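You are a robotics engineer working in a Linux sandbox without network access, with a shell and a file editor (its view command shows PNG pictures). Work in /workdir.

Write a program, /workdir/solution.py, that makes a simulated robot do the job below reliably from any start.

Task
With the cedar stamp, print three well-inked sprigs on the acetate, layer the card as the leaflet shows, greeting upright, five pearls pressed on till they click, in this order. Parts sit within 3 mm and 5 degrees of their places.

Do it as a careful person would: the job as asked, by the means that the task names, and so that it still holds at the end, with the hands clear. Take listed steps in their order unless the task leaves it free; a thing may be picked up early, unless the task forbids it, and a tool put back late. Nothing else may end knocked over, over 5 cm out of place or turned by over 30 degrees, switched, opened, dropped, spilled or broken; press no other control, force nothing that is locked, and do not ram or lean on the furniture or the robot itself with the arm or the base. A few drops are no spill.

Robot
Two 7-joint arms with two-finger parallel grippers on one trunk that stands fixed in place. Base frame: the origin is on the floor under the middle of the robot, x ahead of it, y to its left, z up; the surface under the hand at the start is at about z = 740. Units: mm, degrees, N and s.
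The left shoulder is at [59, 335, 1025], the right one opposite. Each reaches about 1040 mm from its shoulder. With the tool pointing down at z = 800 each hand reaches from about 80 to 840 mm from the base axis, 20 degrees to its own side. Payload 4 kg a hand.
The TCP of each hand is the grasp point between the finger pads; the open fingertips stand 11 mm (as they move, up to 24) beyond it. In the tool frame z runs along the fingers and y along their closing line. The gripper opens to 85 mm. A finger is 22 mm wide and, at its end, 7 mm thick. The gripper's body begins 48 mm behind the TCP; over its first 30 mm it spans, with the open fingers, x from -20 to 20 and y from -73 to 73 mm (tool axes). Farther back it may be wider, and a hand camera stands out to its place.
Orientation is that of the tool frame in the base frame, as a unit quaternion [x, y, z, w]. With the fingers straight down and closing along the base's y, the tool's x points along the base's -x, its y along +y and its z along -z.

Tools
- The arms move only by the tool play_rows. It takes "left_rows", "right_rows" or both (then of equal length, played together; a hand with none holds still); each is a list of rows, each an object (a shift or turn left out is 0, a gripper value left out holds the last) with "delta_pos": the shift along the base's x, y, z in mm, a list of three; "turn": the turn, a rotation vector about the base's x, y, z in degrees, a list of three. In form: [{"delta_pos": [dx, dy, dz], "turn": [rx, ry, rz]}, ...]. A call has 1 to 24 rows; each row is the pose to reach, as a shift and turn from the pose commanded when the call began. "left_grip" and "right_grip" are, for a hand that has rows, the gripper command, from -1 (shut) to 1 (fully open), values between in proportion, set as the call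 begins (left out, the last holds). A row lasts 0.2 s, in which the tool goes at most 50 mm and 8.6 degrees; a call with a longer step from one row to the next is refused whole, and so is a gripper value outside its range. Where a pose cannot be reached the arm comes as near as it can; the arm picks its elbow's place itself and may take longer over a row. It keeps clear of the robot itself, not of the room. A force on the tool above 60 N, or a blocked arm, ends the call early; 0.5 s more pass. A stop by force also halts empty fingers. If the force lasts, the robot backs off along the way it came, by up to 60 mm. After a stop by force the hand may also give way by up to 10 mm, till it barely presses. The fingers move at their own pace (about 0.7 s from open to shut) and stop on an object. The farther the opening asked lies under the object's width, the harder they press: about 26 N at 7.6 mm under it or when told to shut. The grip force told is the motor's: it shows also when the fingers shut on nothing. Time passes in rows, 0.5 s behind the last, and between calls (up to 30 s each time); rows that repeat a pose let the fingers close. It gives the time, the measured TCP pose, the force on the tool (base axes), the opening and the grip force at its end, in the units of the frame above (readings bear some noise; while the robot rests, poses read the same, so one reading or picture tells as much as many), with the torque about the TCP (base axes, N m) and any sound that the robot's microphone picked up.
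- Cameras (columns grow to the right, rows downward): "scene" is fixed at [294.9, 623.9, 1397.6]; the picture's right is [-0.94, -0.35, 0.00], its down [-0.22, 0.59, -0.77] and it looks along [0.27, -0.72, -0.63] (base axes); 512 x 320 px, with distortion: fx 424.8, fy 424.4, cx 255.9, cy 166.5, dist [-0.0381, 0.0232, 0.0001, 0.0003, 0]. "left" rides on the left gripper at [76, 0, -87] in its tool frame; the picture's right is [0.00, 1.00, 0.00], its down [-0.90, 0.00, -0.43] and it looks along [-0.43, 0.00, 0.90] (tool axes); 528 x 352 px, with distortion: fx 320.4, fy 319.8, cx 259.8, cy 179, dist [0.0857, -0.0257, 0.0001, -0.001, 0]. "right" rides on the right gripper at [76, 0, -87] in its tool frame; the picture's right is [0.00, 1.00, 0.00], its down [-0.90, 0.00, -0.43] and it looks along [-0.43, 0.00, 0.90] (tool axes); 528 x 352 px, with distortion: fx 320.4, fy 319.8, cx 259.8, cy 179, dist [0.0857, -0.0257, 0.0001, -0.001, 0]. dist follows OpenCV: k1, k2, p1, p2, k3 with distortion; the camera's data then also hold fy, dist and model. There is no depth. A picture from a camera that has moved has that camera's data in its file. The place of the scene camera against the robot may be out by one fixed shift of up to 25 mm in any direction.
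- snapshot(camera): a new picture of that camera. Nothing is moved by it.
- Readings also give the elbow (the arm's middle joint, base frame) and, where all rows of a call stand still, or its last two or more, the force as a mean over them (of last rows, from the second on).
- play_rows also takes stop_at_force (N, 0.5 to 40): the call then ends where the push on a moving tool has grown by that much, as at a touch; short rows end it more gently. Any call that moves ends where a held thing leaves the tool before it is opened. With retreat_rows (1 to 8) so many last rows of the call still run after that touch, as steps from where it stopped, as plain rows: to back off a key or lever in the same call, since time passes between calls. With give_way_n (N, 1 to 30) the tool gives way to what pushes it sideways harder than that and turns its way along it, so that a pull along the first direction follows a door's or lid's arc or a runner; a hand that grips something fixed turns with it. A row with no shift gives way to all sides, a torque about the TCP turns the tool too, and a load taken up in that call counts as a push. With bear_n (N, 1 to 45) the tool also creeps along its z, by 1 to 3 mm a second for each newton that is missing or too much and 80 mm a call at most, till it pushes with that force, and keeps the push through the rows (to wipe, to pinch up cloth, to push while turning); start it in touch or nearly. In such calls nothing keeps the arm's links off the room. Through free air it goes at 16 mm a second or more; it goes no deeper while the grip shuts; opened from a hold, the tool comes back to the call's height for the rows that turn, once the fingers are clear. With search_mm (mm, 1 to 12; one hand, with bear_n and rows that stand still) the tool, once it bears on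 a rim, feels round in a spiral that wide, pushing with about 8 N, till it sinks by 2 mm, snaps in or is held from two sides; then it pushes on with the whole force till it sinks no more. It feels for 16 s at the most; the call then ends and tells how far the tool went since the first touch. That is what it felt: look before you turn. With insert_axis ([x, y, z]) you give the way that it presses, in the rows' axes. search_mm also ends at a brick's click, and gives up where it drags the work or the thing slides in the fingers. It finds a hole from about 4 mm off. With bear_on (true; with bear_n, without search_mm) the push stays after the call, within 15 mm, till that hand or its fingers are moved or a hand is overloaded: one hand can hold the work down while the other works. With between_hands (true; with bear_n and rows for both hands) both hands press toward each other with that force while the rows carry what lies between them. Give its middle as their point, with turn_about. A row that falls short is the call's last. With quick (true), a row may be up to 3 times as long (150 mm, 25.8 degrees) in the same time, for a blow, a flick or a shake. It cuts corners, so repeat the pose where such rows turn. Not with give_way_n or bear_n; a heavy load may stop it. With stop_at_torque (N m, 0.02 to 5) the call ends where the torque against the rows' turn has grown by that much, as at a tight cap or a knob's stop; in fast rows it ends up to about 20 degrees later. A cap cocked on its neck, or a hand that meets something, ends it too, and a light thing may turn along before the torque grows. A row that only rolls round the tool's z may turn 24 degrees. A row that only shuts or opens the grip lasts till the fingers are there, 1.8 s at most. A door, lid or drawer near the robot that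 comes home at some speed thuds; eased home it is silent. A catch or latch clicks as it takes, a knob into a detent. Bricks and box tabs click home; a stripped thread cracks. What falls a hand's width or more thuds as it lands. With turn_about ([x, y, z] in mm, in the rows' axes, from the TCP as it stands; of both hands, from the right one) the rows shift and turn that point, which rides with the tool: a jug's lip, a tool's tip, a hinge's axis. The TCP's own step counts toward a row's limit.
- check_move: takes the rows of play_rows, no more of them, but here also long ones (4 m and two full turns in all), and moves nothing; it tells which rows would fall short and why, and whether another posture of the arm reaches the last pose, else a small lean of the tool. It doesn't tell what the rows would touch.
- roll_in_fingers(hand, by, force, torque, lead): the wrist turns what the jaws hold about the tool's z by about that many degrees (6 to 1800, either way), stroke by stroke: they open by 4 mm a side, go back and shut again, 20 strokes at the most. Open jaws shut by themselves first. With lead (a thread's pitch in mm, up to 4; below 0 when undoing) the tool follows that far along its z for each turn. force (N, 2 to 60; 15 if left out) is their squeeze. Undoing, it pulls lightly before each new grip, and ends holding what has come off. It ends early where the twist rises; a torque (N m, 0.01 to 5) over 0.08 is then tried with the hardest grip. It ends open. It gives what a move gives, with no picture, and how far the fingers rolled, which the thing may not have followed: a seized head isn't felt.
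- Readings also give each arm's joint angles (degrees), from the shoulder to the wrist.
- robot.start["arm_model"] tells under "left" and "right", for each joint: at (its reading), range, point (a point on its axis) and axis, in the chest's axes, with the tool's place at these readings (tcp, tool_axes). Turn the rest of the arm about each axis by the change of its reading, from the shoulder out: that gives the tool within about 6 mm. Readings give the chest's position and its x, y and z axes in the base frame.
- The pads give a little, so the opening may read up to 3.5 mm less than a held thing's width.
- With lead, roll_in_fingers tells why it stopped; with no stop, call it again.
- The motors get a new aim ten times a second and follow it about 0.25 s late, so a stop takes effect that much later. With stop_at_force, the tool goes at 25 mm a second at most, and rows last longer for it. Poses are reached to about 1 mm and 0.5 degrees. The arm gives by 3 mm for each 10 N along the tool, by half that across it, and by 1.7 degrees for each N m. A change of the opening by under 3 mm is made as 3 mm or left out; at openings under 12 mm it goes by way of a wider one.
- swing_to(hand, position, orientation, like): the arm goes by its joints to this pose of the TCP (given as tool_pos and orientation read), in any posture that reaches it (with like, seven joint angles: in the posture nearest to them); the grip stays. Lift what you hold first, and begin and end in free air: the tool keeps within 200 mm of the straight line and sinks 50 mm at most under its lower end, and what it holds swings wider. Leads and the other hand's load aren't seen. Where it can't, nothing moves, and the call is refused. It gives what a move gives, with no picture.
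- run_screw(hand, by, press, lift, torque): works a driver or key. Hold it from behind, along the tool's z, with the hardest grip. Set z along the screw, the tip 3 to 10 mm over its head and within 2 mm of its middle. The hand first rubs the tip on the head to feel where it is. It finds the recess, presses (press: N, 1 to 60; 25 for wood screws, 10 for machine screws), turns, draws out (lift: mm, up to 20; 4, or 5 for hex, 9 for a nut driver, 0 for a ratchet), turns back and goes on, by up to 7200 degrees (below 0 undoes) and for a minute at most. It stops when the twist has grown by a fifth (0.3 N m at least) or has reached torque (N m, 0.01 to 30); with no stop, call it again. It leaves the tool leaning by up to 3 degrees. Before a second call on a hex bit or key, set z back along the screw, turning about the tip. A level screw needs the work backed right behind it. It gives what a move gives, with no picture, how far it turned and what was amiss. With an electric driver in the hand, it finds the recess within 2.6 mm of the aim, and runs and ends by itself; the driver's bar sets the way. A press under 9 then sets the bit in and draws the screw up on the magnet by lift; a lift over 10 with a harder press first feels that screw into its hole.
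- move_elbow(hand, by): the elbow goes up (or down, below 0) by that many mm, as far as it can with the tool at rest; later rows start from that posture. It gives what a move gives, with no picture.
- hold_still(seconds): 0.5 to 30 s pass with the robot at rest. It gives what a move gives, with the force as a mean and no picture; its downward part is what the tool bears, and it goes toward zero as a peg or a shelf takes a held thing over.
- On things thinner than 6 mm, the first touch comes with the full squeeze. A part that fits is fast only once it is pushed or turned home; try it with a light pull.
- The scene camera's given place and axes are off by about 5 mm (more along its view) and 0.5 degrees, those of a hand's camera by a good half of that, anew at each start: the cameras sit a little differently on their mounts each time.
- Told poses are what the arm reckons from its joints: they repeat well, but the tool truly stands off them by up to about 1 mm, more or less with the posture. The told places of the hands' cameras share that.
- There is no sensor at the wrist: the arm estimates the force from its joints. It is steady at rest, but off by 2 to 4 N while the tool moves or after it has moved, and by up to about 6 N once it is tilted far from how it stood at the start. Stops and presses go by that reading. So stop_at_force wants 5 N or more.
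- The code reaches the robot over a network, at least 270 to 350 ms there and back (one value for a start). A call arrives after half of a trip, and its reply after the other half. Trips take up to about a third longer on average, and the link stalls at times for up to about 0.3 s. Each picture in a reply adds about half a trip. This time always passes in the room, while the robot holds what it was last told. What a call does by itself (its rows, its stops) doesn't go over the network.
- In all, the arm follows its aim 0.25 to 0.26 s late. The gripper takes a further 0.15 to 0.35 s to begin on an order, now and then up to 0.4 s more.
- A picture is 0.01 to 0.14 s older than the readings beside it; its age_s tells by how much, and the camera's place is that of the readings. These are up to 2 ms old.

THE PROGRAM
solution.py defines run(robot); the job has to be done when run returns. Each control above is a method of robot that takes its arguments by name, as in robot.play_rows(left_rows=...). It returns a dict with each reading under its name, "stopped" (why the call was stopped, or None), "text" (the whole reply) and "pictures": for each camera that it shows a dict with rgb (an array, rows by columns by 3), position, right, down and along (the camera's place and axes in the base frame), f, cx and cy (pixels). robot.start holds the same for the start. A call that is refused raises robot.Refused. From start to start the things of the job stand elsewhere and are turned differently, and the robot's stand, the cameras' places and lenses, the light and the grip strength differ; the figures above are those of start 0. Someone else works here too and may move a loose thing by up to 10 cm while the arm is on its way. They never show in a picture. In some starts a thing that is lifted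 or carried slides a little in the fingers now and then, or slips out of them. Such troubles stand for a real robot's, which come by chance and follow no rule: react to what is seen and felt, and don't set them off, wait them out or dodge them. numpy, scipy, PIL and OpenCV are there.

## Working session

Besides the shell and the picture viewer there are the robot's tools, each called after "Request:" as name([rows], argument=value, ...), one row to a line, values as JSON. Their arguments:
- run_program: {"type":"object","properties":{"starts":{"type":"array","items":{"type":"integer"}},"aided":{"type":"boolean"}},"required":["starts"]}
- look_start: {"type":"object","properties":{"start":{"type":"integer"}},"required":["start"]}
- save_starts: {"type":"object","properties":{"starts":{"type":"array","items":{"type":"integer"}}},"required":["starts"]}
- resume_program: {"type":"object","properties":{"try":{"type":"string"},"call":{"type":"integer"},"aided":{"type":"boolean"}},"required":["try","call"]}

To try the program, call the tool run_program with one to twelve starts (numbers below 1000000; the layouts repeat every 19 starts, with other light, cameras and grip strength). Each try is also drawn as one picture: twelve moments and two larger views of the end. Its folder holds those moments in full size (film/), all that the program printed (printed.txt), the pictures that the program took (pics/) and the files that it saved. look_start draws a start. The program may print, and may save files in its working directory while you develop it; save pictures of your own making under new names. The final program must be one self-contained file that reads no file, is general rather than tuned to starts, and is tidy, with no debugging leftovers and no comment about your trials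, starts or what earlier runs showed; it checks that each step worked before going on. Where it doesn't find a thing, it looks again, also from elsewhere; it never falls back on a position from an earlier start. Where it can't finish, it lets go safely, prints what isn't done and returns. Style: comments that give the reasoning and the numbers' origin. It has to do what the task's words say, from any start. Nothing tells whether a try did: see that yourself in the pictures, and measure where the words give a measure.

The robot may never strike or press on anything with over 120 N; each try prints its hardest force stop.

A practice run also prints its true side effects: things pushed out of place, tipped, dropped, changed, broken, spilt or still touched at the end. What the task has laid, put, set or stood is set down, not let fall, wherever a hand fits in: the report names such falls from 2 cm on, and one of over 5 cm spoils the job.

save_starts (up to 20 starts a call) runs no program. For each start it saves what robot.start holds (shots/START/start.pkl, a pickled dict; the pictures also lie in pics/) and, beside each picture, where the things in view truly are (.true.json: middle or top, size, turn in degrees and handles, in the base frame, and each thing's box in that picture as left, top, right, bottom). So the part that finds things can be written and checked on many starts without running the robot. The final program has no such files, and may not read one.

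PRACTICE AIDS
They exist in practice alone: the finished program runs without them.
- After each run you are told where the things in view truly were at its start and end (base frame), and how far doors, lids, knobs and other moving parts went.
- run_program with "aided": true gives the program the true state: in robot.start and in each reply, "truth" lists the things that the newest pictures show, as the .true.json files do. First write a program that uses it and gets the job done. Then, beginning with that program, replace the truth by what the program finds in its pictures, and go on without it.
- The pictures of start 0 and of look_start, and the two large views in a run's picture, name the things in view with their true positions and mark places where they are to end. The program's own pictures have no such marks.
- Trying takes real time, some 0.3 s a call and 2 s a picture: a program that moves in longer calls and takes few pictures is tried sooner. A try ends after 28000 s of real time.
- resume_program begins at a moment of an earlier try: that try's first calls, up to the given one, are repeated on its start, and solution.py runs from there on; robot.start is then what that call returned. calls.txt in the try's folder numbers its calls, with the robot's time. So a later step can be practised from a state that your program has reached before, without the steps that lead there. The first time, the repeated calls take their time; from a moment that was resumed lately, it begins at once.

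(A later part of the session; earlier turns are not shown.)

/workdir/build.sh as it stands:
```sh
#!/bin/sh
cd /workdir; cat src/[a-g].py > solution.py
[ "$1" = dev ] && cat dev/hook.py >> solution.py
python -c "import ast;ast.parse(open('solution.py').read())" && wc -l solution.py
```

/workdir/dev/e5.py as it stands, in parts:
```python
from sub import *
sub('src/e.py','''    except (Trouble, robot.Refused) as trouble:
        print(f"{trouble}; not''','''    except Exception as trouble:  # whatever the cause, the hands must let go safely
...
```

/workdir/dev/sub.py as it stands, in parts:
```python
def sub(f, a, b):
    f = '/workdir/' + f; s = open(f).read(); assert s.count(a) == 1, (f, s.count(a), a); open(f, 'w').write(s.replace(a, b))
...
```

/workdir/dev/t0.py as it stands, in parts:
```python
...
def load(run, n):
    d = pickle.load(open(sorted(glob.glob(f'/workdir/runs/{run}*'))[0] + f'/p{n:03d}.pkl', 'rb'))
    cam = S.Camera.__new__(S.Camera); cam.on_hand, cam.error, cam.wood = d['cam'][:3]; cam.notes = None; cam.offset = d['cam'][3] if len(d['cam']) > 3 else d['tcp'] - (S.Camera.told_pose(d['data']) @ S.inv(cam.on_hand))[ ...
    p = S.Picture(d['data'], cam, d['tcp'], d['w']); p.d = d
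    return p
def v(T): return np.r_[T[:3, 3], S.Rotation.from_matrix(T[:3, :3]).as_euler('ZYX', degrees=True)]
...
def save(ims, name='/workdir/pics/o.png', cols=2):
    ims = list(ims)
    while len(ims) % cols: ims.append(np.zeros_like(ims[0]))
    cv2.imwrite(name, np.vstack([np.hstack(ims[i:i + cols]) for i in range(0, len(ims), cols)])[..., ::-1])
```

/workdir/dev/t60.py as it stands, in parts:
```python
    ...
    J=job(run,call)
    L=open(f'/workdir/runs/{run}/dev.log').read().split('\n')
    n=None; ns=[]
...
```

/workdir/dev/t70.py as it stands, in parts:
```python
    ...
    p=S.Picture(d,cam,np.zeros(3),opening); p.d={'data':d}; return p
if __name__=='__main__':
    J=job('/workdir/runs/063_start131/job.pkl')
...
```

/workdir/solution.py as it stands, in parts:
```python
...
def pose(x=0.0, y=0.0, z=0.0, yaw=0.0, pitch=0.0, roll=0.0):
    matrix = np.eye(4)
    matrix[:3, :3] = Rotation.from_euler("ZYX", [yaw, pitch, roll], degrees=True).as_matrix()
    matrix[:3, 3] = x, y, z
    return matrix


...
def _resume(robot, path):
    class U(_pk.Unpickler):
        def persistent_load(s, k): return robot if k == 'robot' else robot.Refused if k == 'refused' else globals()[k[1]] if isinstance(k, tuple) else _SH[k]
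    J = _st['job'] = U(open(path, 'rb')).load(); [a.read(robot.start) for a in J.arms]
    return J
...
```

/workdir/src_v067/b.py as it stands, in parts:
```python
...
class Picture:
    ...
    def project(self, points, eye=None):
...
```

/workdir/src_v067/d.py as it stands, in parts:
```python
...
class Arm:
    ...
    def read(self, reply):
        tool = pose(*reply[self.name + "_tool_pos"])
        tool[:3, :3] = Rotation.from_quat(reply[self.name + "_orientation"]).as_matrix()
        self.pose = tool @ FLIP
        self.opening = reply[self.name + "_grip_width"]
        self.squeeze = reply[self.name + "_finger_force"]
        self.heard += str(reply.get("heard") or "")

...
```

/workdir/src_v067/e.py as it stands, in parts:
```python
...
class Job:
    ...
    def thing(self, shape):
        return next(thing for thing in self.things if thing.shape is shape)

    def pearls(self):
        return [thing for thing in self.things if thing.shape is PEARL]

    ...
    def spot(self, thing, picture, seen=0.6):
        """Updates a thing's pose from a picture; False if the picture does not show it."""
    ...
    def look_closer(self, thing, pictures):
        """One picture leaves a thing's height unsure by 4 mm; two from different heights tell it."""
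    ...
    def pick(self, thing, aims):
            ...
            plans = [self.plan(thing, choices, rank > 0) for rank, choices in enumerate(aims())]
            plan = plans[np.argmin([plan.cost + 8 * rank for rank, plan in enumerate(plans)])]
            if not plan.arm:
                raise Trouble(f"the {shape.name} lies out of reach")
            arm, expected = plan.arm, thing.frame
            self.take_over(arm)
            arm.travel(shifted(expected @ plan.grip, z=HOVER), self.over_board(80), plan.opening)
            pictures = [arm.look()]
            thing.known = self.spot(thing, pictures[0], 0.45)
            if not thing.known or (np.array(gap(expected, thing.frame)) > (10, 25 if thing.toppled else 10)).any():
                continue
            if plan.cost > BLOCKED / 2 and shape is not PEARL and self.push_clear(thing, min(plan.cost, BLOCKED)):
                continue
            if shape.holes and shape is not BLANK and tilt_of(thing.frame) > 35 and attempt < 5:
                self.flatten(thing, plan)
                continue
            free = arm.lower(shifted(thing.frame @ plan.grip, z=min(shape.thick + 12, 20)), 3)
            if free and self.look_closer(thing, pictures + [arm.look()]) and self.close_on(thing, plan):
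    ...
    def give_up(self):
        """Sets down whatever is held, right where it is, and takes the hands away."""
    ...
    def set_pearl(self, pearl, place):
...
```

```bash
cd /workdir; for s in 141 142; do echo == $s; grep -v '  \. ' runs/067_start$s/dev.log | grep -E 'pearl|close_on|settle' | grep -v 'measure_hold' | sed -n '/FORCED DROP pearl/,$p' | cut -c1-175 | sed 's/  */ /g' | awk '{print}' | head -75; done
```

```text
== 141
[378 t649] FORCED DROP pearl [674.17 57.92 813.43 -94.56 -9.19 4.88]
[381 t652] spot pearl True [689.05 115.58 761.7 -95. -0. -0. ] m1.00 s0.33 TRUE [689.0, 116.0, 754.0] y-84.0 t0 z[746.0, 762.0]
[381 t652] search SEARCHED pearl
[383 t657] spot pearl True [688.38 115.68 761.68 -95. -0. -0. ] m1.00 s1.00 TRUE [689.0, 116.0, 754.0] y-84.0 t0 z[746.0, 762.0]
[385 t661] look_closer pearl True [688.54 115.68 761.75 -95. 0. 0. ] m1.00 s1.00 TRUE [689.0, 116.0, 754.0] y-84.0 t0 z[746.0, 762.0]
[388 t668] close_on => True
[389 t669] pick pearl left cost 2.6 open 28.0 hold [ 2.36 -0.28 -11.39 -149.8 -7.04 -3.82] sq 37.4 goal [ 675.3 -46.33 789.77 -150.19 0. 0. ]
[398 t688] press_pearl => True
[404 t702] spot pearl True [675.18 197.95 761.68 -0. 0. 0. ] m1.00 s1.00 TRUE [675.0, 198.0, 754.0] y0.0 t0 z[746.0, 762.0]
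[406 t706] look_closer pearl True [675.11 197.92 761.67 -0. 0. 0. ] m1.00 s1.00 TRUE [675.0, 198.0, 754.0] y0.0 t0 z[746.0, 762.0]
[409 t712] close_on => True
[410 t714] pick pearl left cost 1.0 open 28.0 hold [ 1.18 0.62 -10.54 74.74 1.09 3.86] sq 38.1 goal [675.84 9.21 789.88 89.45 -0.03 0. ]
[415 t722] FORCED DROP pearl [674.64 166.01 814.25 -43.76 -2.02 2.64]
[418 t729] spot pearl True [ 640.74 167.46 752.97 18.15 -90. -173.31] m0.27 s0.92 TRUE [634.0, 163.0, 754.0] y25.0 t90 z[743.0, 765.0]
[418 t729] search SEARCHED pearl
[420 t737] spot pearl True [ 629.16 161.76 761.7 -155. -0. -0. ] m0.53 s0.67 TRUE [634.0, 163.0, 754.0] y25.0 t90 z[743.0, 765.0]
[422 t743] spot pearl True [ 639.95 168.18 751.1 23.01 -90. -178.58] m0.52 s0.65 TRUE [634.0, 163.0, 754.0] y25.0 t90 z[743.0, 765.0]
[424 t748] spot pearl True [ 629.6 161.75 761.7 -156. -0. -0. ] m0.40 s0.73 TRUE [634.0, 163.0, 754.0] y25.0 t90 z[743.0, 765.0]
[426 t753] spot pearl True [ 640.02 167.95 751.28 21.94 -90. -177.8 ] m0.47 s0.67 TRUE [634.0, 163.0, 754.0] y25.0 t90 z[743.0, 765.0]
[428 t758] spot pearl True [ 629.5 161.73 761.7 -156. -0. -0. ] m0.41 s0.71 TRUE [634.0, 163.0, 754.0] y25.0 t90 z[743.0, 765.0]
[430 t763] spot pearl True [ 632.5 163.12 761.73 -156. -0.01 -0. ] m0.73 s1.00 TRUE [634.0, 163.0, 754.0] y25.0 t90 z[743.0, 765.0]
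[432 t766] look_closer pearl False [ 632.5 163.12 761.73 -156. -0.01 -0. ] m0.65 s1.00 TRUE [634.0, 163.0, 754.0] y25.0 t90 z[743.0, 765.0]
[435 t771] spot pearl True [ 640.9 167.53 752.75 -175.86 -90. 20.37] m0.81 s0.56 TRUE [634.0, 163.0, 754.0] y25.0 t90 z[743.0, 765.0]
[435 t771] search SEARCHED pearl
[437 t778] spot pearl True [ 629.31 161.73 761.69 -155. -0. -0. ] m0.42 s1.00 TRUE [634.0, 163.0, 754.0] y25.0 t90 z[743.0, 765.0]
[439 t783] spot pearl True [ 639.95 167.98 751.33 18.29 -90. -173.57] m0.56 s0.67 TRUE [634.0, 163.0, 754.0] y25.0 t90 z[743.0, 765.0]
[441 t788] spot pearl True [ 629.23 161.88 761.69 -155. -0. -0. ] m0.50 s0.75 TRUE [634.0, 163.0, 754.0] y25.0 t90 z[743.0, 765.0]
[443 t793] spot pearl True [ 639.64 168.13 751.21 20.17 -90. -175.98] m0.45 s0.65 TRUE [634.0, 163.0, 754.0] y25.0 t90 z[743.0, 765.0]
[445 t798] spot pearl True [ 629.3 161.74 761.69 -156. -0. -0. ] m0.36 s0.75 TRUE [634.0, 163.0, 754.0] y25.0 t90 z[743.0, 765.0]
[447 t803] spot pearl True [ 639.89 167.98 751.44 -127.71 -90. -27.52] m0.59 s0.67 TRUE [634.0, 163.0, 754.0] y25.0 t90 z[743.0, 765.0]
[453 t819] spot pearl True [693.01 395.27 755.69 -0. 0. 0. ] m1.00 s1.00 TRUE [693.0, 395.0, 748.0] y104.0 t0 z[740.0, 756.0]
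[455 t822] look_closer pearl True [692.98 395.26 755.66 -0. 0. 0. ] m0.98 s1.00 TRUE [693.0, 395.0, 748.0] y104.0 t0 z[740.0, 756.0]
[458 t829] close_on => True
[459 t830] pick pearl left cost 0.0 open 28.0 hold [-0.6 0.3 -9.24 60.16 0.1 0.06] sq 38.1 goal [676.13 65.47 789.91 104.45 -0.03 -0. ]
[464 t838] FORCED DROP pearl [690.06 319.6 813.16 -58.92 0.21 0.17]
[467 t844] spot pearl True [688.03 327.89 755.7 -58. -0.01 0. ] m0.50 s1.00 TRUE [688.0, 328.0, 748.0] y55.0 t0 z[740.0, 756.0]
[467 t844] search SEARCHED pearl
[471 t853] spot pearl True [688. 328.31 755.69 -58. -0. 0. ] m1.00 s1.00 TRUE [688.0, 328.0, 748.0] y55.0 t0 z[740.0, 756.0]
[473 t857] look_closer pearl True [688.1 328.35 755.64 -58. 0. 0. ] m0.96 s1.00 TRUE [688.0, 328.0, 748.0] y55.0 t0 z[740.0, 756.0]
[475 t862] close_on => True
[476 t864] pick pearl left cost 2.0 open 28.0 hold [ 2.65 0.36 -13.4 30.76 10.24 6.16] sq 38.3 goal [676.13 65.47 789.91 74.45 -0.03 0.01]
[484 t887] press_pearl => True
[489 t895] spot pearl True [740.38 197.57 761.69 -0. 0.01 -0. ] m1.00 s1.00 TRUE [741.0, 198.0, 754.0] y0.0 t0 z[746.0, 762.0]
[491 t899] look_closer pearl True [740.41 197.5 761.67 -0. 0. 0. ] m0.95 s1.00 TRUE [741.0, 198.0, 754.0] y0.0 t0 z[746.0, 762.0]
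[494 t905] close_on => True
[495 t906] pick pearl left cost 0.5 open 28.0 hold [ 0.66 0.19 -11.31 -30.11 3.72 -2.07] sq 38.0 goal [ 563.45 -46.1 789.63 -165.28 -0. 0.01]
[500 t914] FORCED DROP pearl [714.08 161.26 813.03 29.63 0.74 -2.06]
[503 t917] spot pearl True [714.47 197.68 752.98 -41.24 -90. 6.26] m1.00 s1.00 TRUE [721.0, 193.0, 754.0] y145.0 t90 z[744.0, 764.0]
[503 t917] search SEARCHED pearl
[505 t923] spot pearl True [ 713.63 198.3 752.13 140.71 -90. -175.71] m0.79 s0.71 TRUE [721.0, 193.0, 754.0] y145.0 t90 z[744.0, 764.0]
[507 t928] look_closer pearl True [ 713.84 198.16 752.79 143.72 -89.99 -178.78] m0.98 s1.00 TRUE [721.0, 193.0, 754.0] y145.0 t90 z[744.0, 764.0]
[509 t934] close_on => True
[510 t935] pick pearl left cost 0.0 open 28.0 hold [ 10.71 -0.27 -17.38 -1.17 -89.63 -179.34] sq 37.5 goal [529.61 209.75 753.7 -0.43 -90. 0. ]
[519 t952] spot pearl True [ 529.5 210.81 752.74 -179.77 -90. 179.25] m1.00 s1.00 TRUE [538.0, 210.0, 754.0] y180.0 t90 z[744.0, 764.0]
[519 t952] search SEARCHED pearl
[522 t960] spot pearl True [ 532.44 209.13 751.13 -168.85 -90. 170.58] m0.42 s1.00 TRUE [538.0, 210.0, 754.0] y180.0 t90 z[744.0, 764.0]
[524 t966] look_closer pearl True [530.03 209.33 754.12 -56.53 -90. 57.72] m1.00 s1.00 TRUE [538.0, 210.0, 754.0] y180.0 t90 z[744.0, 764.0]
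[527 t972] close_on => True
[528 t974] pick pearl right cost 3.7 open 28.0 hold [ -9.06 0.2 -16.36 -0.2 -69.85 0.34] sq 37.7 goal [540.61 209.67 761.7 164.57 -15. 0. ]
[539 t998] spot pearl True [535.36 212.44 761.69 165. 0. 0. ] m0.71 s1.00 TRUE [536.0, 212.0, 754.0] y-88.0 t0 z[746.0, 762.0]
[539 t998] search SEARCHED pearl
[541 t1002] spot pearl True [535.93 212.16 761.68 165. 0. 0.01] m0.98 s1.00 TRUE [536.0, 212.0, 754.0] y-88.0 t0 z[746.0, 762.0]
[543 t1006] look_closer pearl True [536.01 211.99 761.57 165. 0. 0. ] m0.96 s1.00 TRUE [536.0, 212.0, 754.0] y-88.0 t0 z[746.0, 762.0]
[546 t1012] close_on => True
[547 t1013] pick pearl left cost 0.0 open 28.0 hold [ 0.49 0.36 -10.23 60.05 0.11 0.04] sq 37.7 goal [563.45 -46.1 789.63 -75.28 -0.01 -0. ]
[555 t1032] press_pearl => True
[559 t1038] spot pearl True [740.34 139.68 761.68 0. -0. -0. ] m1.00 s1.00 TRUE [741.0, 140.0, 754.0] y0.0 t0 z[746.0, 762.0]
[561 t1042] look_closer pearl True [740.47 139.85 761.63 0. 0. 0. ] m0.86 s1.00 TRUE [741.0, 140.0, 754.0] y0.0 t0 z[746.0, 762.0]
[564 t1048] close_on => True
[565 t1050] pick pearl left cost 0.9 open 28.0 hold [ -1.61 0.16 -10.52 -165.02 4.14 1.01] sq 37.7 goal [565.53 65.52 789.74 -30.59 0. 0.01]
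[573 t1066] press_pearl => True
[577 t1072] spot pearl True [ 629.36 161.63 761.7 -155. -0. -0. ] m0.50 s0.75 TRUE [634.0, 163.0, 754.0] y25.0 t90 z[743.0, 765.0]
[579 t1076] spot pearl True [ 639.04 167.16 750.62 24.12 -90. -178.8 ] m0.37 s0.90 TRUE [634.0, 163.0, 754.0] y25.0 t90 z[743.0, 765.0]
[581 t1080] spot pearl True [ 629.58 161.51 761.7 -155. -0. 0. ] m0.50 s1.00 TRUE [634.0, 163.0, 754.0] y25.0 t90 z[743.0, 765.0]
[583 t1084] spot pearl True [ 639.24 167.01 750.79 24.4 -90. -178.98] m0.35 s1.00 TRUE [634.0, 163.0, 754.0] y25.0 t90 z[743.0, 765.0]
== 142
[448 t793] FORCED DROP pearl [678. -61.5 812.57 75.87 1.59 -0.44]
[451 t797] spot pearl True [735.26 -47.09 752.82 48.01 -90. 0.16] m0.50 s1.00 TRUE [741.0, -39.0, 754.0] y254.0 t151 z[742.0, 765.0]
[451 t797] search SEARCHED pearl
[453 t802] spot pearl True [741.35 -31.01 751.37 80.17 -90. 177.05] m0.56 s0.52 TRUE [741.0, -39.0, 754.0] y254.0 t151 z[742.0, 765.0]
[455 t806] spot pearl True [ 749.18 -39.5 750.04 -1.05 -90. -175.39] m0.39 s0.85 TRUE [741.0, -39.0, 754.0] y254.0 t151 z[742.0, 765.0]
[461 t822] spot pearl True [732.67 -43.09 751.68 -0.65 -90. -1.79] m0.40 s1.00 TRUE [741.0, -39.0, 754.0] y254.0 t151 z[742.0, 765.0]
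[466 t835] spot pearl True [741.12 -39.9 761.83 -2. -0. -0. ] m0.36 s0.69 TRUE [741.0, -39.0, 754.0] y254.0 t151 z[742.0, 765.0]
[471 t850] spot pearl True [ 749.77 -38.75 752.23 19.04 -90. -178.85] m0.50 s1.00 TRUE [741.0, -39.0, 754.0] y254.0 t151 z[742.0, 765.0]
[474 t860] spot pearl True [ 741.11 -36.02 761.82 -160. -0. 0. ] m0.57 s0.73 TRUE [741.0, -39.0, 754.0] y254.0 t151 z[742.0, 765.0]
[479 t877] spot pearl True [ 741.29 -37.55 761.78 -160. 0. 0. ] m0.79 s1.00 TRUE [741.0, -39.0, 754.0] y254.0 t151 z[742.0, 765.0]
[481 t881] look_closer pearl True [ 741.41 -37.32 761.8 -160. 0. 0. ] m0.76 s1.00 TRUE [741.0, -39.0, 754.0] y254.0 t151 z[742.0, 765.0]
[485 t888] close_on => True
[486 t890] pick pearl right cost 3.8 open 28.0 hold [ 2.09 -0.19 -12.42 119.42 -5.7 10.81] sq 21.2 goal [676.7 -90.45 788.85 104.85 0.01 0.01]
[537 t991] press_pearl => False
[548 t1019] spot pearl True [733.96 -48.92 753.12 29.43 -90. 3.82] m0.14 s0.58 TRUE [741.0, -43.0, 754.0] y242.0 t151 z[742.0, 765.0]
[548 t1019] search SEARCHED pearl
[550 t1024] spot pearl True [742.24 -33.85 751.73 79.61 -90. 176.22] m0.48 s1.00 TRUE [741.0, -43.0, 754.0] y242.0 t151 z[742.0, 765.0]
[552 t1028] spot pearl True [ 738.28 -34.93 752.39 109.76 -90. -178.06] m0.38 s0.67 TRUE [741.0, -43.0, 754.0] y242.0 t151 z[742.0, 765.0]
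[557 t1043] spot pearl True [ 751.09 -48.21 754.41 -62.94 -90. -142.3 ] m0.75 s1.00 TRUE [741.0, -43.0, 754.0] y242.0 t151 z[742.0, 765.0]
[562 t1057] spot pearl True [733.81 -46.41 752.18 12.64 -90. 4.17] m0.27 s1.00 TRUE [741.0, -43.0, 754.0] y242.0 t151 z[742.0, 765.0]
[566 t1067] spot pearl True [ 744.43 -31.71 753.68 -109.34 -90. -2.32] m0.35 s1.00 TRUE [741.0, -43.0, 754.0] y242.0 t151 z[742.0, 765.0]
[570 t1078] spot pearl True [ 740.7 -43.31 761.8 -112. -0.01 -0. ] m0.40 s1.00 TRUE [741.0, -43.0, 754.0] y242.0 t151 z[742.0, 765.0]
[574 t1090] spot pearl True [749.97 -38.15 751.35 5.18 -90. 179.31] m0.22 s0.56 TRUE [741.0, -43.0, 754.0] y242.0 t151 z[742.0, 765.0]
[576 t1097] spot pearl True [750.49 -44.04 749.93 37.23 -90. 170.85] m0.40 s1.00 TRUE [741.0, -43.0, 754.0] y242.0 t151 z[742.0, 765.0]
[578 t1102] look_closer pearl True [ 750.85 -39.44 753.09 -156.27 -90. 11.38] m0.39 s1.00 TRUE [741.0, -43.0, 754.0] y242.0 t151 z[742.0, 765.0]
[580 t1107] close_on => False
[586 t1121] spot pearl True [741.36 -33.51 751.42 81.24 -90. 177.15] m0.48 s1.00 TRUE [741.0, -43.0, 754.0] y242.0 t151 z[742.0, 765.0]
[588 t1125] spot pearl True [ 733.41 -40.19 751.75 162.06 -90. -178.75] m0.27 s0.69 TRUE [741.0, -43.0, 754.0] y242.0 t151 z[742.0, 765.0]
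[590 t1131] spot pearl True [ 734.54 -47.61 751.84 148.99 -90. -126.59] m0.29 s1.00 TRUE [741.0, -43.0, 754.0] y242.0 t151 z[742.0, 765.0]
[594 t1141] spot pearl True [742.32 -38.87 761.81 22. -0. 0. ] m0.00 s0.00 TRUE [741.0, -43.0, 754.0] y242.0 t151 z[742.0, 765.0]
[599 t1153] spot pearl True [665.55 290.51 755.78 -0. 0. -0. ] m1.00 s1.00 TRUE [665.0, 290.0, 748.0] y156.0 t0 z[740.0, 756.0]
[601 t1157] look_closer pearl True [665.54 290.63 755.84 -0. 0. 0. ] m1.00 s1.00 TRUE [665.0, 290.0, 748.0] y156.0 t0 z[740.0, 756.0]
[604 t1164] close_on => True
[605 t1165] pick pearl left cost 2.1 open 28.0 hold [ 1.65 -0.04 -11.41 -75.07 1.93 -7.84] sq 21.0 goal [677.47 -34.42 788.64 -60.25 -0.01 -0.02]
[610 t1173] FORCED DROP pearl [674.48 62.42 814.68 -42. 0.06 -1.05]
[613 t1176] spot pearl True [670.81 109.57 761.8 -42. 0. -0. ] m0.45 s0.69 TRUE [671.0, 109.0, 754.0] y111.0 t0 z[746.0, 762.0]
[613 t1176] search SEARCHED pearl
[616 t1184] spot pearl True [670.82 109.49 761.79 -42. -0. 0. ] m1.00 s1.00 TRUE [671.0, 109.0, 754.0] y111.0 t0 z[746.0, 762.0]
[618 t1188] look_closer pearl True [670.81 109.52 761.75 -42. 0. 0. ] m1.00 s1.00 TRUE [671.0, 109.0, 754.0] y111.0 t0 z[746.0, 762.0]
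[621 t1195] close_on => True
[622 t1196] pick pearl left cost 2.1 open 28.0 hold [ 1.99 0.17 -11.45 60.23 4.48 6.88] sq 21.3 goal [677.47 -34.42 788.64 74.75 0.02 0.01]
[635 t1225] press_pearl => True
[640 t1235] spot pearl True [740.71 155.63 761.79 0. -0. -0. ] m0.98 s1.00 TRUE [741.0, 155.0, 754.0] y0.0 t0 z[746.0, 762.0]
[642 t1239] look_closer pearl True [740.71 155.75 761.78 0. 0. 0. ] m0.98 s1.00 TRUE [741.0, 155.0, 754.0] y0.0 t0 z[746.0, 762.0]
[645 t1246] close_on => True
[646 t1248] pick pearl left cost 1.4 open 28.0 hold [ -1.33 -0.08 -10.34 -165.24 3.91 1.08] sq 21.0 goal [ 565.91 -144.94 789.91 44.99 0.02 -0.01]
[651 t1255] FORCED DROP pearl [653.37 5.43 814.17 22.52 0.39 0.02]
[654 t1260] spot pearl True [694.52 78.83 761.8 23. 0. -0. ] m0.43 s0.73 TRUE [694.0, 78.0, 754.0] y21.0 t0 z[746.0, 762.0]
[654 t1260] search SEARCHED pearl
[656 t1267] spot pearl True [694.43 78.93 761.79 23. -0. -0. ] m1.00 s1.00 TRUE [694.0, 78.0, 754.0] y21.0 t0 z[746.0, 762.0]
[658 t1270] look_closer pearl True [694.37 78.99 761.78 23. 0. 0. ] m1.00 s1.00 TRUE [694.0, 78.0, 754.0] y21.0 t0 z[746.0, 762.0]
[661 t1277] close_on => True
[662 t1278] pick pearl left cost 1.2 open 28.0 hold [ -0.06 0.41 -10.12 150.03 0.48 0.32] sq 20.5 goal [ 565.91 -144.94 789.91 14.99 0.01 -0.02]
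[674 t1300] press_pearl => True
[679 t1309] spot pearl True [740.8 39.77 761.78 0. -0.01 0. ] m0.92 s1.00 TRUE [741.0, 39.0, 754.0] y0.0 t0 z[746.0, 762.0]
[681 t1313] look_closer pearl True [740.79 39.72 761.74 0. 0. 0. ] m0.93 s1.00 TRUE [741.0, 39.0, 754.0] y0.0 t0 z[746.0, 762.0]
[683 t1318] close_on => True
[684 t1320] pick pearl left cost 2.1 open 28.0 hold [ -1.68 0.71 -11.81 -149.43 6.87 4.02] sq 20.5 goal [565.4 -33.26 789.53 -15.18 -0. 0. ]
[693 t1339] press_pearl => True
[697 t1348] spot pearl True [742.45 -44.71 761.8 22. -0.01 -0. ] m0.75 s1.00 TRUE [741.0, -43.0, 754.0] y242.0 t151 z[742.0, 765.0]
[699 t1352] look_closer pearl False [742.45 -44.71 761.8 22. -0.01 -0. ] m0.62 s1.00 TRUE [741.0, -43.0, 754.0] y242.0 t151 z[742.0, 765.0]
[704 t1365] spot pearl True [734.49 -49.42 752.82 36.38 -90. 0.86] m0.18 s0.58 TRUE [741.0, -43.0, 754.0] y242.0 t151 z[742.0, 765.0]
[704 t1365] search SEARCHED pearl
[706 t1371] spot pearl True [742.51 -34.13 751.79 78.26 -90. 176.66] m0.38 s1.00 TRUE [741.0, -43.0, 754.0] y242.0 t151 z[742.0, 765.0]
[708 t1375] spot pearl True [ 741.42 -43.33 761.78 -105. -0.01 0. ] m0.34 s0.67 TRUE [741.0, -43.0, 754.0] y242.0 t151 z[742.0, 765.0]
[712 t1387] spot pearl True [743.87 -31.71 755.18 110.35 -90. 140.45] m0.23 s0.65 TRUE [741.0, -43.0, 754.0] y242.0 t151 z[742.0, 765.0]
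[716 t1399] spot pearl True [ 744.62 -35.09 752.56 58.58 -90. -171.89] m0.35 s0.71 TRUE [741.0, -43.0, 754.0] y242.0 t151 z[742.0, 765.0]
[718 t1406] look_closer pearl True [ 743.18 -34.91 752.61 62.53 -90. -165.65] m0.60 s1.00 TRUE [741.0, -43.0, 754.0] y242.0 t151 z[742.0, 765.0]
[720 t1411] close_on => False
[724 t1418] spot pearl True [744.47 -51.61 754.11 109.84 -90. -1.17] m0.37 s0.56 TRUE [741.0, -43.0, 754.0] y242.0 t151 z[742.0, 765.0]
[728 t1428] spot pearl True [742.15 -38.99 761.81 108.99 0. -0. ] m0.42 s0.54 TRUE [741.0, -43.0, 754.0] y242.0 t151 z[742.0, 765.0]
[731 t1439] spot pearl True [ 734.43 -52.36 750.11 172.16 -90. -146.28] m0.31 s1.00 TRUE [741.0, -43.0, 754.0] y242.0 t151 z[742.0, 765.0]
[735 t1450] spot pearl True [753.52 -44.15 752.36 157.23 -90. -5.03] m0.38 s1.00 TRUE [741.0, -43.0, 754.0] y242.0 t151 z[742.0, 765.0]
[739 t1460] spot pearl True [749.24 -39.9 749.15 30.88 -89.99 166.71] m0.82 s0.46 TRUE [741.0, -43.0, 754.0] y242.0 t151 z[742.0, 765.0]
[744 t1474] spot pearl True [ 749.54 -36.84 753.67 13.6 -90. -178.37] m0.31 s1.00 TRUE [741.0, -43.0, 754.0] y242.0 t151 z[742.0, 765.0]
```

```bash
cd /workdir/dev; cat > t72.py <<'E'
from t0 import *
import re,sys
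def looks(run,lo,hi):
    L=open(f'/workdir/runs/{run}/dev.log').read().split('\n')
    return [int(m[2]) for l in L for m in [re.match(r'\[(\d+) t\d+\] look (\d+)',l)] if m and lo<=int(m[1])<=hi]
def crop(p,c,sc=4,r=40):
    q=p.project(np.array(c)).round().astype(int); im=cv2.copyMakeBorder(p.d['data']['rgb'],r,r,r,r,0)
    x,y=np.clip(q,0,[527,351]); return cv2.resize(im[y:y+2*r,x:x+2*r],None,fx=sc,fy=sc,interpolation=cv2.INTER_CUBIC)
if __name__=='__main__':
    ims=[]
    for run,lo,hi,c in (('067_start141',418,432,(634,163,754)),('067_start142',451,481,(741,-39,754))):
        for n in looks(run,lo,hi)[:10]:
            p=load(run,n); im=crop(p,c); cv2.putText(im,f'{run[-3:]} {n}',(4,16),0,0.6,(255,255,0),2); ims.append(im); print(run,n,v(p.hand))
    save(ims,cols=6)
E
python t72.py; grep -v '  \. ' ../runs/067_start142/dev.log | grep -E 'pearl|close_on|settle|PUT' | grep -v 'measure_hold' | tail -28 | cut -c1-175 | sed 's/  */ /g'
```

```text
067_start141 80 [619.71 119.71 925.52  89.6   -0.22   0.03]
067_start141 81 [ 638.6   166.33  825.44 -155.01  -20.01   -0.35]
067_start141 82 [630.35 160.88 825.79 129.93  -4.16   0.09]
067_start141 83 [ 637.91  167.36  824.03 -155.81  -19.95   -0.44]
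067_start141 84 [630.41 160.95 828.1  128.72  -4.38   0.17]
067_start141 85 [ 638.1   167.5   823.84 -155.8   -19.79   -0.21]
067_start141 86 [630.43 159.68 826.97 129.07  -4.29  -0.2 ]
067_start141 87 [633.49 162.07 791.99 129.09  -4.3   -0.19]
067_start142 87 [620.11 -89.58 925.44 -89.75  -0.09   0.12]
067_start142 88 [ 739.72  -42.33  826.14 -131.68   11.93   -0.13]
067_start142 89 [ 737.86  -45.64  823.56 -102.95    7.64    0.  ]
067_start142 90 [740.59 -29.92 823.03 -86.18 -23.99  -0.11]
067_start142 91 [742.14 -42.64 824.29 -92.28  15.63  -0.11]
067_start142 92 [739.9  -32.03 828.75 -76.88 -20.    -0.05]
067_start142 93 [737.72 -27.95 825.48 110.7   23.82   0.56]
067_start142 94 [740.93 -40.66 827.8   80.16 -12.01  -0.02]
067_start142 95 [741.01 -41.64 793.51  80.18 -12.01  -0.02]
[767 t1523] spot pearl True [540.35 108.65 761.78 120. -0. 0.01] m0.73 s1.00 TRUE [539.0, 106.0, 754.0] y168.0 t151 z[742.0, 765.0]
[767 t1523] search SEARCHED pearl
[770 t1532] spot pearl False [540.35 108.65 761.78 120. -0. 0.01] m0.44 s1.00 TRUE [539.0, 106.0, 754.0] y168.0 t151 z[742.0, 765.0]
[774 t1541] spot pearl True [540.63 108.43 761.78 120. -0.01 0. ] m0.58 s1.00 TRUE [539.0, 106.0, 754.0] y168.0 t151 z[742.0, 765.0]
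[774 t1541] search SEARCHED pearl
[777 t1549] spot pearl True [ 548.34 106.56 756.03 -179.38 -90. 7.08] m0.54 s1.00 TRUE [539.0, 106.0, 754.0] y168.0 t151 z[742.0, 765.0]
[781 t1559] spot pearl True [537.46 98.51 753.81 85.15 -90. 1.66] m0.36 s0.46 TRUE [539.0, 106.0, 754.0] y168.0 t151 z[742.0, 765.0]
[783 t1565] spot pearl True [ 535.23 102.15 751.34 -123.97 -90. 178.53] m0.42 s1.00 TRUE [539.0, 106.0, 754.0] y168.0 t151 z[742.0, 765.0]
[785 t1568] spot pearl True [ 533.62 104.9 750.95 -143.66 -90. 171.44] m0.56 s1.00 TRUE [539.0, 106.0, 754.0] y168.0 t151 z[742.0, 765.0]
[787 t1571] spot pearl True [ 533.42 105.1 752. -158.49 -90. 174.72] m0.73 s1.00 TRUE [539.0, 106.0, 754.0] y168.0 t151 z[742.0, 765.0]
[789 t1576] look_closer pearl True [ 532.56 104.99 753.39 -160.02 -90. 174.74] m0.76 s1.00 TRUE [539.0, 106.0, 754.0] y168.0 t151 z[742.0, 765.0]
[793 t1583] close_on => True
[794 t1584] pick pearl left cost 3.7 open 28.0 hold [ -8.68 0.37 -17.37 0.51 -69.65 -0.39] sq 20.7 goal [540.65 110.31 761.8 45.01 -15. -0. ]
[800 t1596] put_down PUT DOWN [540.65 110.31 761.8 45.01 -15. -0. ]
[803 t1600] spot pearl True [535.52 103.84 752.81 43.43 -90. 3.45] m0.58 s1.00 TRUE [541.0, 109.0, 754.0] y227.0 t90 z[744.0, 764.0]
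[803 t1600] search SEARCHED pearl
[805 t1604] spot pearl True [ 537.81 104.87 750.96 -134.33 -90. -177.19] m0.60 s1.00 TRUE [541.0, 109.0, 754.0] y227.0 t90 z[744.0, 764.0]
[807 t1608] look_closer pearl True [ 536.8 104.03 752.6 -140.45 -90. -171.31] m1.00 s1.00 TRUE [541.0, 109.0, 754.0] y227.0 t90 z[744.0, 764.0]
[811 t1616] close_on => True
[812 t1617] pick pearl left cost 3.7 open 28.0 hold [ -9.12 0.39 -18.06 -0.24 -69.73 0.4 ] sq 20.7 goal [540.65 110.31 761.8 45.01 -15. -0. ]
[818 t1629] put_down PUT DOWN [540.65 110.31 761.8 45.01 -15. -0. ]
[821 t1633] spot pearl True [544.29 114.11 761.79 45. -0. -0. ] m0.79 s1.00 TRUE [544.0, 114.0, 754.0] y242.0 t0 z[746.0, 762.0]
[821 t1633] search SEARCHED pearl
[824 t1643] spot pearl True [544.41 113.42 761.77 45. 0. 0. ] m1.00 s1.00 TRUE [544.0, 114.0, 754.0] y242.0 t0 z[746.0, 762.0]
[826 t1647] look_closer pearl True [544.44 113.42 761.72 45. 0. 0. ] m1.00 s1.00 TRUE [544.0, 114.0, 754.0] y242.0 t0 z[746.0, 762.0]
[829 t1654] close_on => True
[830 t1655] pick pearl right cost 0.6 open 28.0 hold [ 0.12 -0.57 -9.68 74.8 -0.43 -0.28] sq 21.2 goal [677.64 -89.35 789.33 59.93 -0. 0. ]
[837 t1671] press_pearl => True
```

View /workdir/pics/o.png

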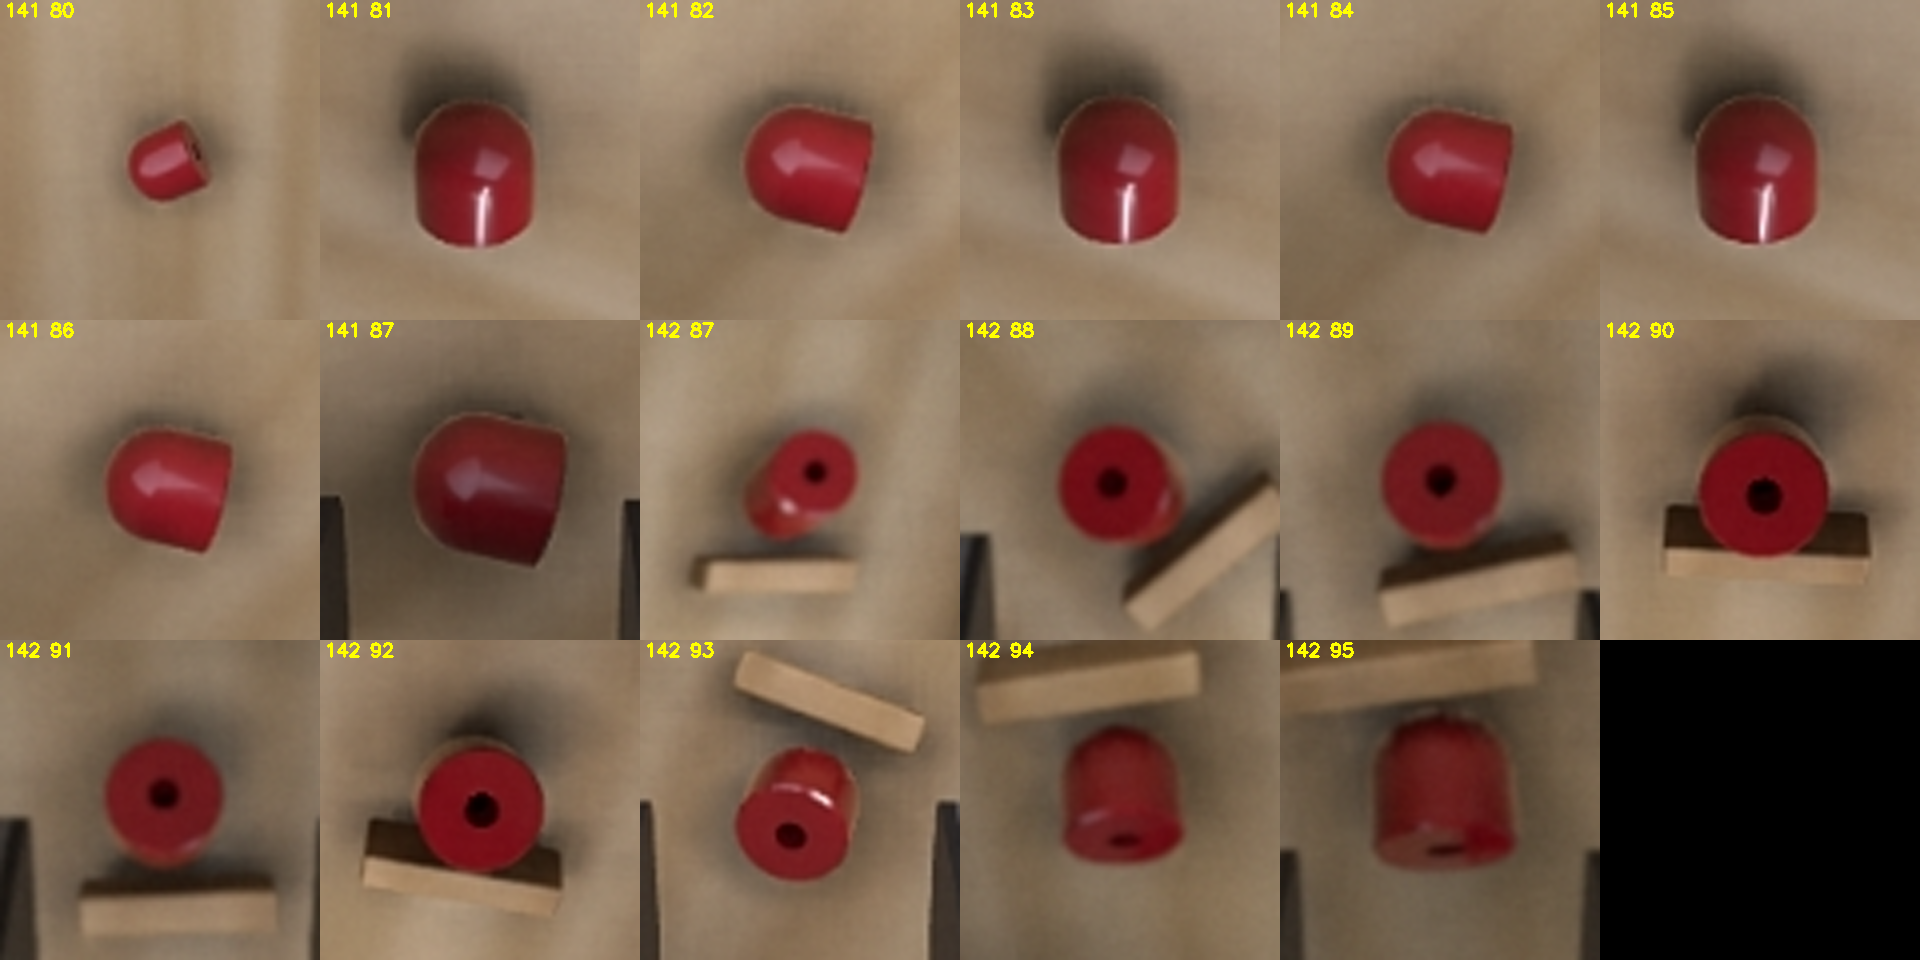

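```bash
cd /workdir/dev; python - <<'E'
from sub import *
sub('src/e.py','''            thing.known = self.spot(thing, pictures[0], 0.45)
            if not thing.known or (np''','''            if thing.toppled and attempt > 2:  # from some sides it looks upright, so it is not judged anew for ever
                self.look_closer(thing, pictures)
            else:
                thing.known = self.spot(thing, pictures[0], 0.45)
            if not thing.known or (np''')
E
cd ..; ./build.sh dev; cat >> solution.py <<'E'
def _run(robot):
    J = _resume(robot, '/workdir/runs/067_start141/job0415.pkl')
    p = [t for t in J.pearls() if not t.known][0]
    J.set_pearl(p, pose(-56, -56, 39)); J.give_up()
E
ls runs/067_start14[12]/job*
```

```text
1867 solution.py
runs/067_start141/job0269.pkl
runs/067_start141/job0338.pkl
runs/067_start141/job0378.pkl
runs/067_start141/job0415.pkl
runs/067_start141/job0433.pkl
runs/067_start141/job0464.pkl
runs/067_start141/job0500.pkl
runs/067_start141/job0516.pkl
runs/067_start141/job0535.pkl
runs/067_start141/job0622.pkl
runs/067_start142/job0161.pkl
runs/067_start142/job0225.pkl
runs/067_start142/job0273.pkl
runs/067_start142/job0310.pkl
runs/067_start142/job0352.pkl
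runs/067_start142/job0361.pkl
runs/067_start142/job0448.pkl
runs/067_start142/job0544.pkl
runs/067_start142/job0610.pkl
runs/067_start142/job0651.pkl
runs/067_start142/job0700.pkl
runs/067_start142/job0757.pkl
runs/067_start142/job0763.pkl
runs/067_start142/job0770.pkl
runs/067_start142/job0800.pkl
runs/067_start142/job0818.pkl
```

Request:
resume_program(try="067_start141", call=415, aided=true)

```text
start 141: the program ran to its end; ended at 834 s after 47 calls; force stops 0; side effects: none; picture: runs/068_start141/film.png
truly, at the start (base frame, mm): cedar stamp middle [670.0, 265.0, 758.0], turned -90.0 degrees; framed acetate window middle [540.0, 210.0, 750.0], turned -90.0 degrees; red ribbon band middle [660.0, -190.0, 757.0], turned -90.0 degrees; green spacer band middle [738.0, -190.0, 757.0], turned -90.0 degrees; gold card frame middle [540.0, -190.0, 757.0], turned -90.0 degrees; cream greeting band middle [495.0, 10.0, 757.0], turned -90.0 degrees; white holly band middle [742.0, 10.0, 761.0], turned -90.0 degrees; large red pearl middle [740.0, 140.0, 754.0], turned -90.0 degrees; large red pearl middle [675.0, 140.0, 754.0], turned -90.0 degrees; large red pearl middle [740.0, 198.0, 754.0], turned -90.0 degrees; large red pearl middle [675.0, 198.0, 754.0], turned -90.0 degrees; large red pearl middle [693.0, 395.0, 748.0], turned 14.0 degrees; green ink pad middle [565.0, 390.0, 748.0], turned -90.0 degrees; music paper card back middle [620.0, 10.0, 764.0], turned -90.0 degrees; card project board middle [620.0, 10.0, 755.0], turned -90.0 degrees
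truly, at the end (base frame, mm): cedar stamp middle [671.0, 265.0, 758.0], turned -90.0 degrees; framed acetate window middle [621.0, 9.0, 760.0], turned -90.0 degrees; red ribbon band middle [574.0, 9.0, 753.0], turned -90.0 degrees; green spacer band middle [673.0, 10.0, 753.0], turned -90.0 degrees; gold card frame middle [620.0, 9.0, 767.0], turned -90.0 degrees; cream greeting band middle [565.0, 9.0, 771.0], turned -90.0 degrees; white holly band middle [676.0, 9.0, 775.0], turned -90.0 degrees; large red pearl middle [740.0, 140.0, 754.0], turned -90.0 degrees; large red pearl middle [677.0, -47.0, 782.0], turned 131.0 degrees; large red pearl middle [741.0, 198.0, 754.0], turned -90.0 degrees; large red pearl middle [565.0, -47.0, 782.0], turned 47.0 degrees; large red pearl middle [693.0, 395.0, 748.0], turned 14.0 degrees; red napkin middle [564.0, -445.0, 757.0], its own corners [[629.0, -348.0, 745.0], [587.0, -414.0, 740.0], [487.0, -540.0, 741.0], [609.0, -433.0, 778.0]], 28% lying open; green ink pad middle [560.0, 391.0, 748.0], turned -91.0 degrees; folded cream t-shirt middle [773.0, -443.0, 771.0], turned -89.0 degrees; folded cream t-shirt middle [766.0, -438.0, 750.0], turned -91.0 degrees
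```

```bash
cd /workdir; grep -v '  \. ' runs/068_start141/dev.log | grep -E 'pearl|close_on|settle|PUT' | grep -v 'measure_hold' | cut -c1-175 | sed 's/  */ /g'; ./build.sh dev; cat >> solution.py <<'E'
def _run(robot):
    J = _resume(robot, '/workdir/runs/067_start142/job0448.pkl')
    p = [t for t in J.pearls() if not t.known][0]
    J.set_pearl(p, pose(-56, -56, 39)); J.give_up()
E
```

```text
[3 t728] spot pearl True [640.73 167.15 752.82 120.41 -90. 83.59] m0.45 s0.83 TRUE [634.0, 163.0, 754.0] y25.0 t90 z[743.0, 765.0]
[3 t728] search SEARCHED pearl
[5 t735] spot pearl True [ 629.32 161.71 761.7 -156. -0. -0. ] m0.46 s1.00 TRUE [634.0, 163.0, 754.0] y25.0 t90 z[743.0, 765.0]
[7 t742] spot pearl True [ 641.09 167.33 752.55 24.92 -90. -179.4 ] m0.48 s1.00 TRUE [634.0, 163.0, 754.0] y25.0 t90 z[743.0, 765.0]
[9 t748] spot pearl True [ 629.3 161.88 761.69 -154. -0. -0. ] m0.47 s0.62 TRUE [634.0, 163.0, 754.0] y25.0 t90 z[743.0, 765.0]
[11 t755] spot pearl True [641.12 167.1 752.56 25.08 -90. 179.98] m0.54 s1.00 TRUE [634.0, 163.0, 754.0] y25.0 t90 z[743.0, 765.0]
[13 t762] look_closer pearl True [638.54 165.77 750.75 24.3 -90. 179.5 ] m0.98 s1.00 TRUE [634.0, 163.0, 754.0] y25.0 t90 z[743.0, 765.0]
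[15 t766] look_closer pearl True [ 640.83 166.78 753.82 10.47 -90. -166.92] m1.00 s1.00 TRUE [634.0, 163.0, 754.0] y25.0 t90 z[743.0, 765.0]
[18 t772] close_on => True
[19 t773] pick pearl left cost 4.0 open 28.0 hold [ -8.48 0.53 -16.7 0.52 -70.08 -0.63] sq 38.0 goal [540.61 209.67 761.7 59.57 -15. 0. ]
[25 t787] put_down PUT DOWN [540.61 209.67 761.7 59.57 -15. 0. ]
[28 t791] spot pearl True [542.21 215.18 761.69 60. 0. -0. ] m0.54 s1.00 TRUE [543.0, 214.0, 754.0] y182.0 t0 z[746.0, 762.0]
[28 t791] search SEARCHED pearl
[31 t799] spot pearl True [542.77 214.25 761.69 60. -0. -0. ] m1.00 s1.00 TRUE [543.0, 214.0, 754.0] y182.0 t0 z[746.0, 762.0]
[33 t803] look_closer pearl True [542.85 214.34 761.59 60. 0. 0. ] m1.00 s1.00 TRUE [543.0, 214.0, 754.0] y182.0 t0 z[746.0, 762.0]
[36 t810] close_on => True
[37 t811] pick pearl left cost 0.1 open 28.0 hold [ -0.44 0.02 -10.11 150.16 0.08 0.14] sq 38.1 goal [563.06 -45.44 789.86 14.45 -0. 0.03]
[44 t827] press_pearl => True
1867 solution.py
```

Request:
resume_program(try="067_start142", call=448, aided=true)

```text
start 142: the program ran to its end; ended at 998 s after 92 calls; force stops 0; side effects: none; picture: runs/069_start142/film.png
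truly, at the start (base frame, mm): cedar stamp middle [670.0, 165.0, 758.0], turned -90.0 degrees; framed acetate window middle [540.0, 110.0, 750.0], turned -90.0 degrees; red ribbon band middle [660.0, -290.0, 757.0], turned -90.0 degrees; green spacer band middle [738.0, -290.0, 757.0], turned -90.0 degrees; gold card frame middle [540.0, -290.0, 757.0], turned -90.0 degrees; cream greeting band middle [495.0, -90.0, 757.0], turned -90.0 degrees; white holly band middle [742.0, -90.0, 761.0], turned -90.0 degrees; large red pearl middle [740.0, 40.0, 754.0], turned -90.0 degrees; large red pearl middle [675.0, 40.0, 754.0], turned -90.0 degrees; large red pearl middle [665.0, 290.0, 748.0], turned 66.0 degrees; large red pearl middle [675.0, 98.0, 754.0], turned -90.0 degrees; large red pearl middle [740.0, 156.0, 754.0], turned -90.0 degrees; green ink pad middle [565.0, 290.0, 748.0], turned -90.0 degrees; music paper card back middle [620.0, -90.0, 764.0], turned -90.0 degrees; card project board middle [620.0, -90.0, 755.0], turned -90.0 degrees
truly, at the end (base frame, mm): cedar stamp middle [671.0, 167.0, 758.0], turned -89.0 degrees; framed acetate window middle [622.0, -89.0, 760.0], turned -90.0 degrees; red ribbon band middle [575.0, -89.0, 753.0], turned -90.0 degrees; gold card frame middle [621.0, -89.0, 767.0], turned -90.0 degrees; cream greeting band middle [565.0, -89.0, 771.0], turned -90.0 degrees; large red pearl middle [740.0, 40.0, 754.0], turned -90.0 degrees; large red pearl middle [665.0, 290.0, 748.0], turned 66.0 degrees; large red pearl middle [565.0, -145.0, 782.0], turned 80.0 degrees; large red pearl middle [740.0, 156.0, 754.0], turned -90.0 degrees; red napkin middle [564.0, -545.0, 757.0], its own corners [[629.0, -448.0, 745.0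], [587.0, -514.0, 740.0], [487.0, -640.0, 741.0], [609.0, -533.0, 778.0]], 28% lying open; green ink pad middle [564.0, 290.0, 748.0], turned -90.0 degrees; folded cream t-shirt middle [773.0, -543.0, 771.0], turned -89.0 degrees; folded cream t-shirt middle [766.0, -538.0, 750.0], turned -91.0 degrees; music paper card back middle [621.0, -89.0, 764.0], turned -90.0 degrees; card project board middle [620.0, -90.0, 755.0], turned -90.0 degrees
```

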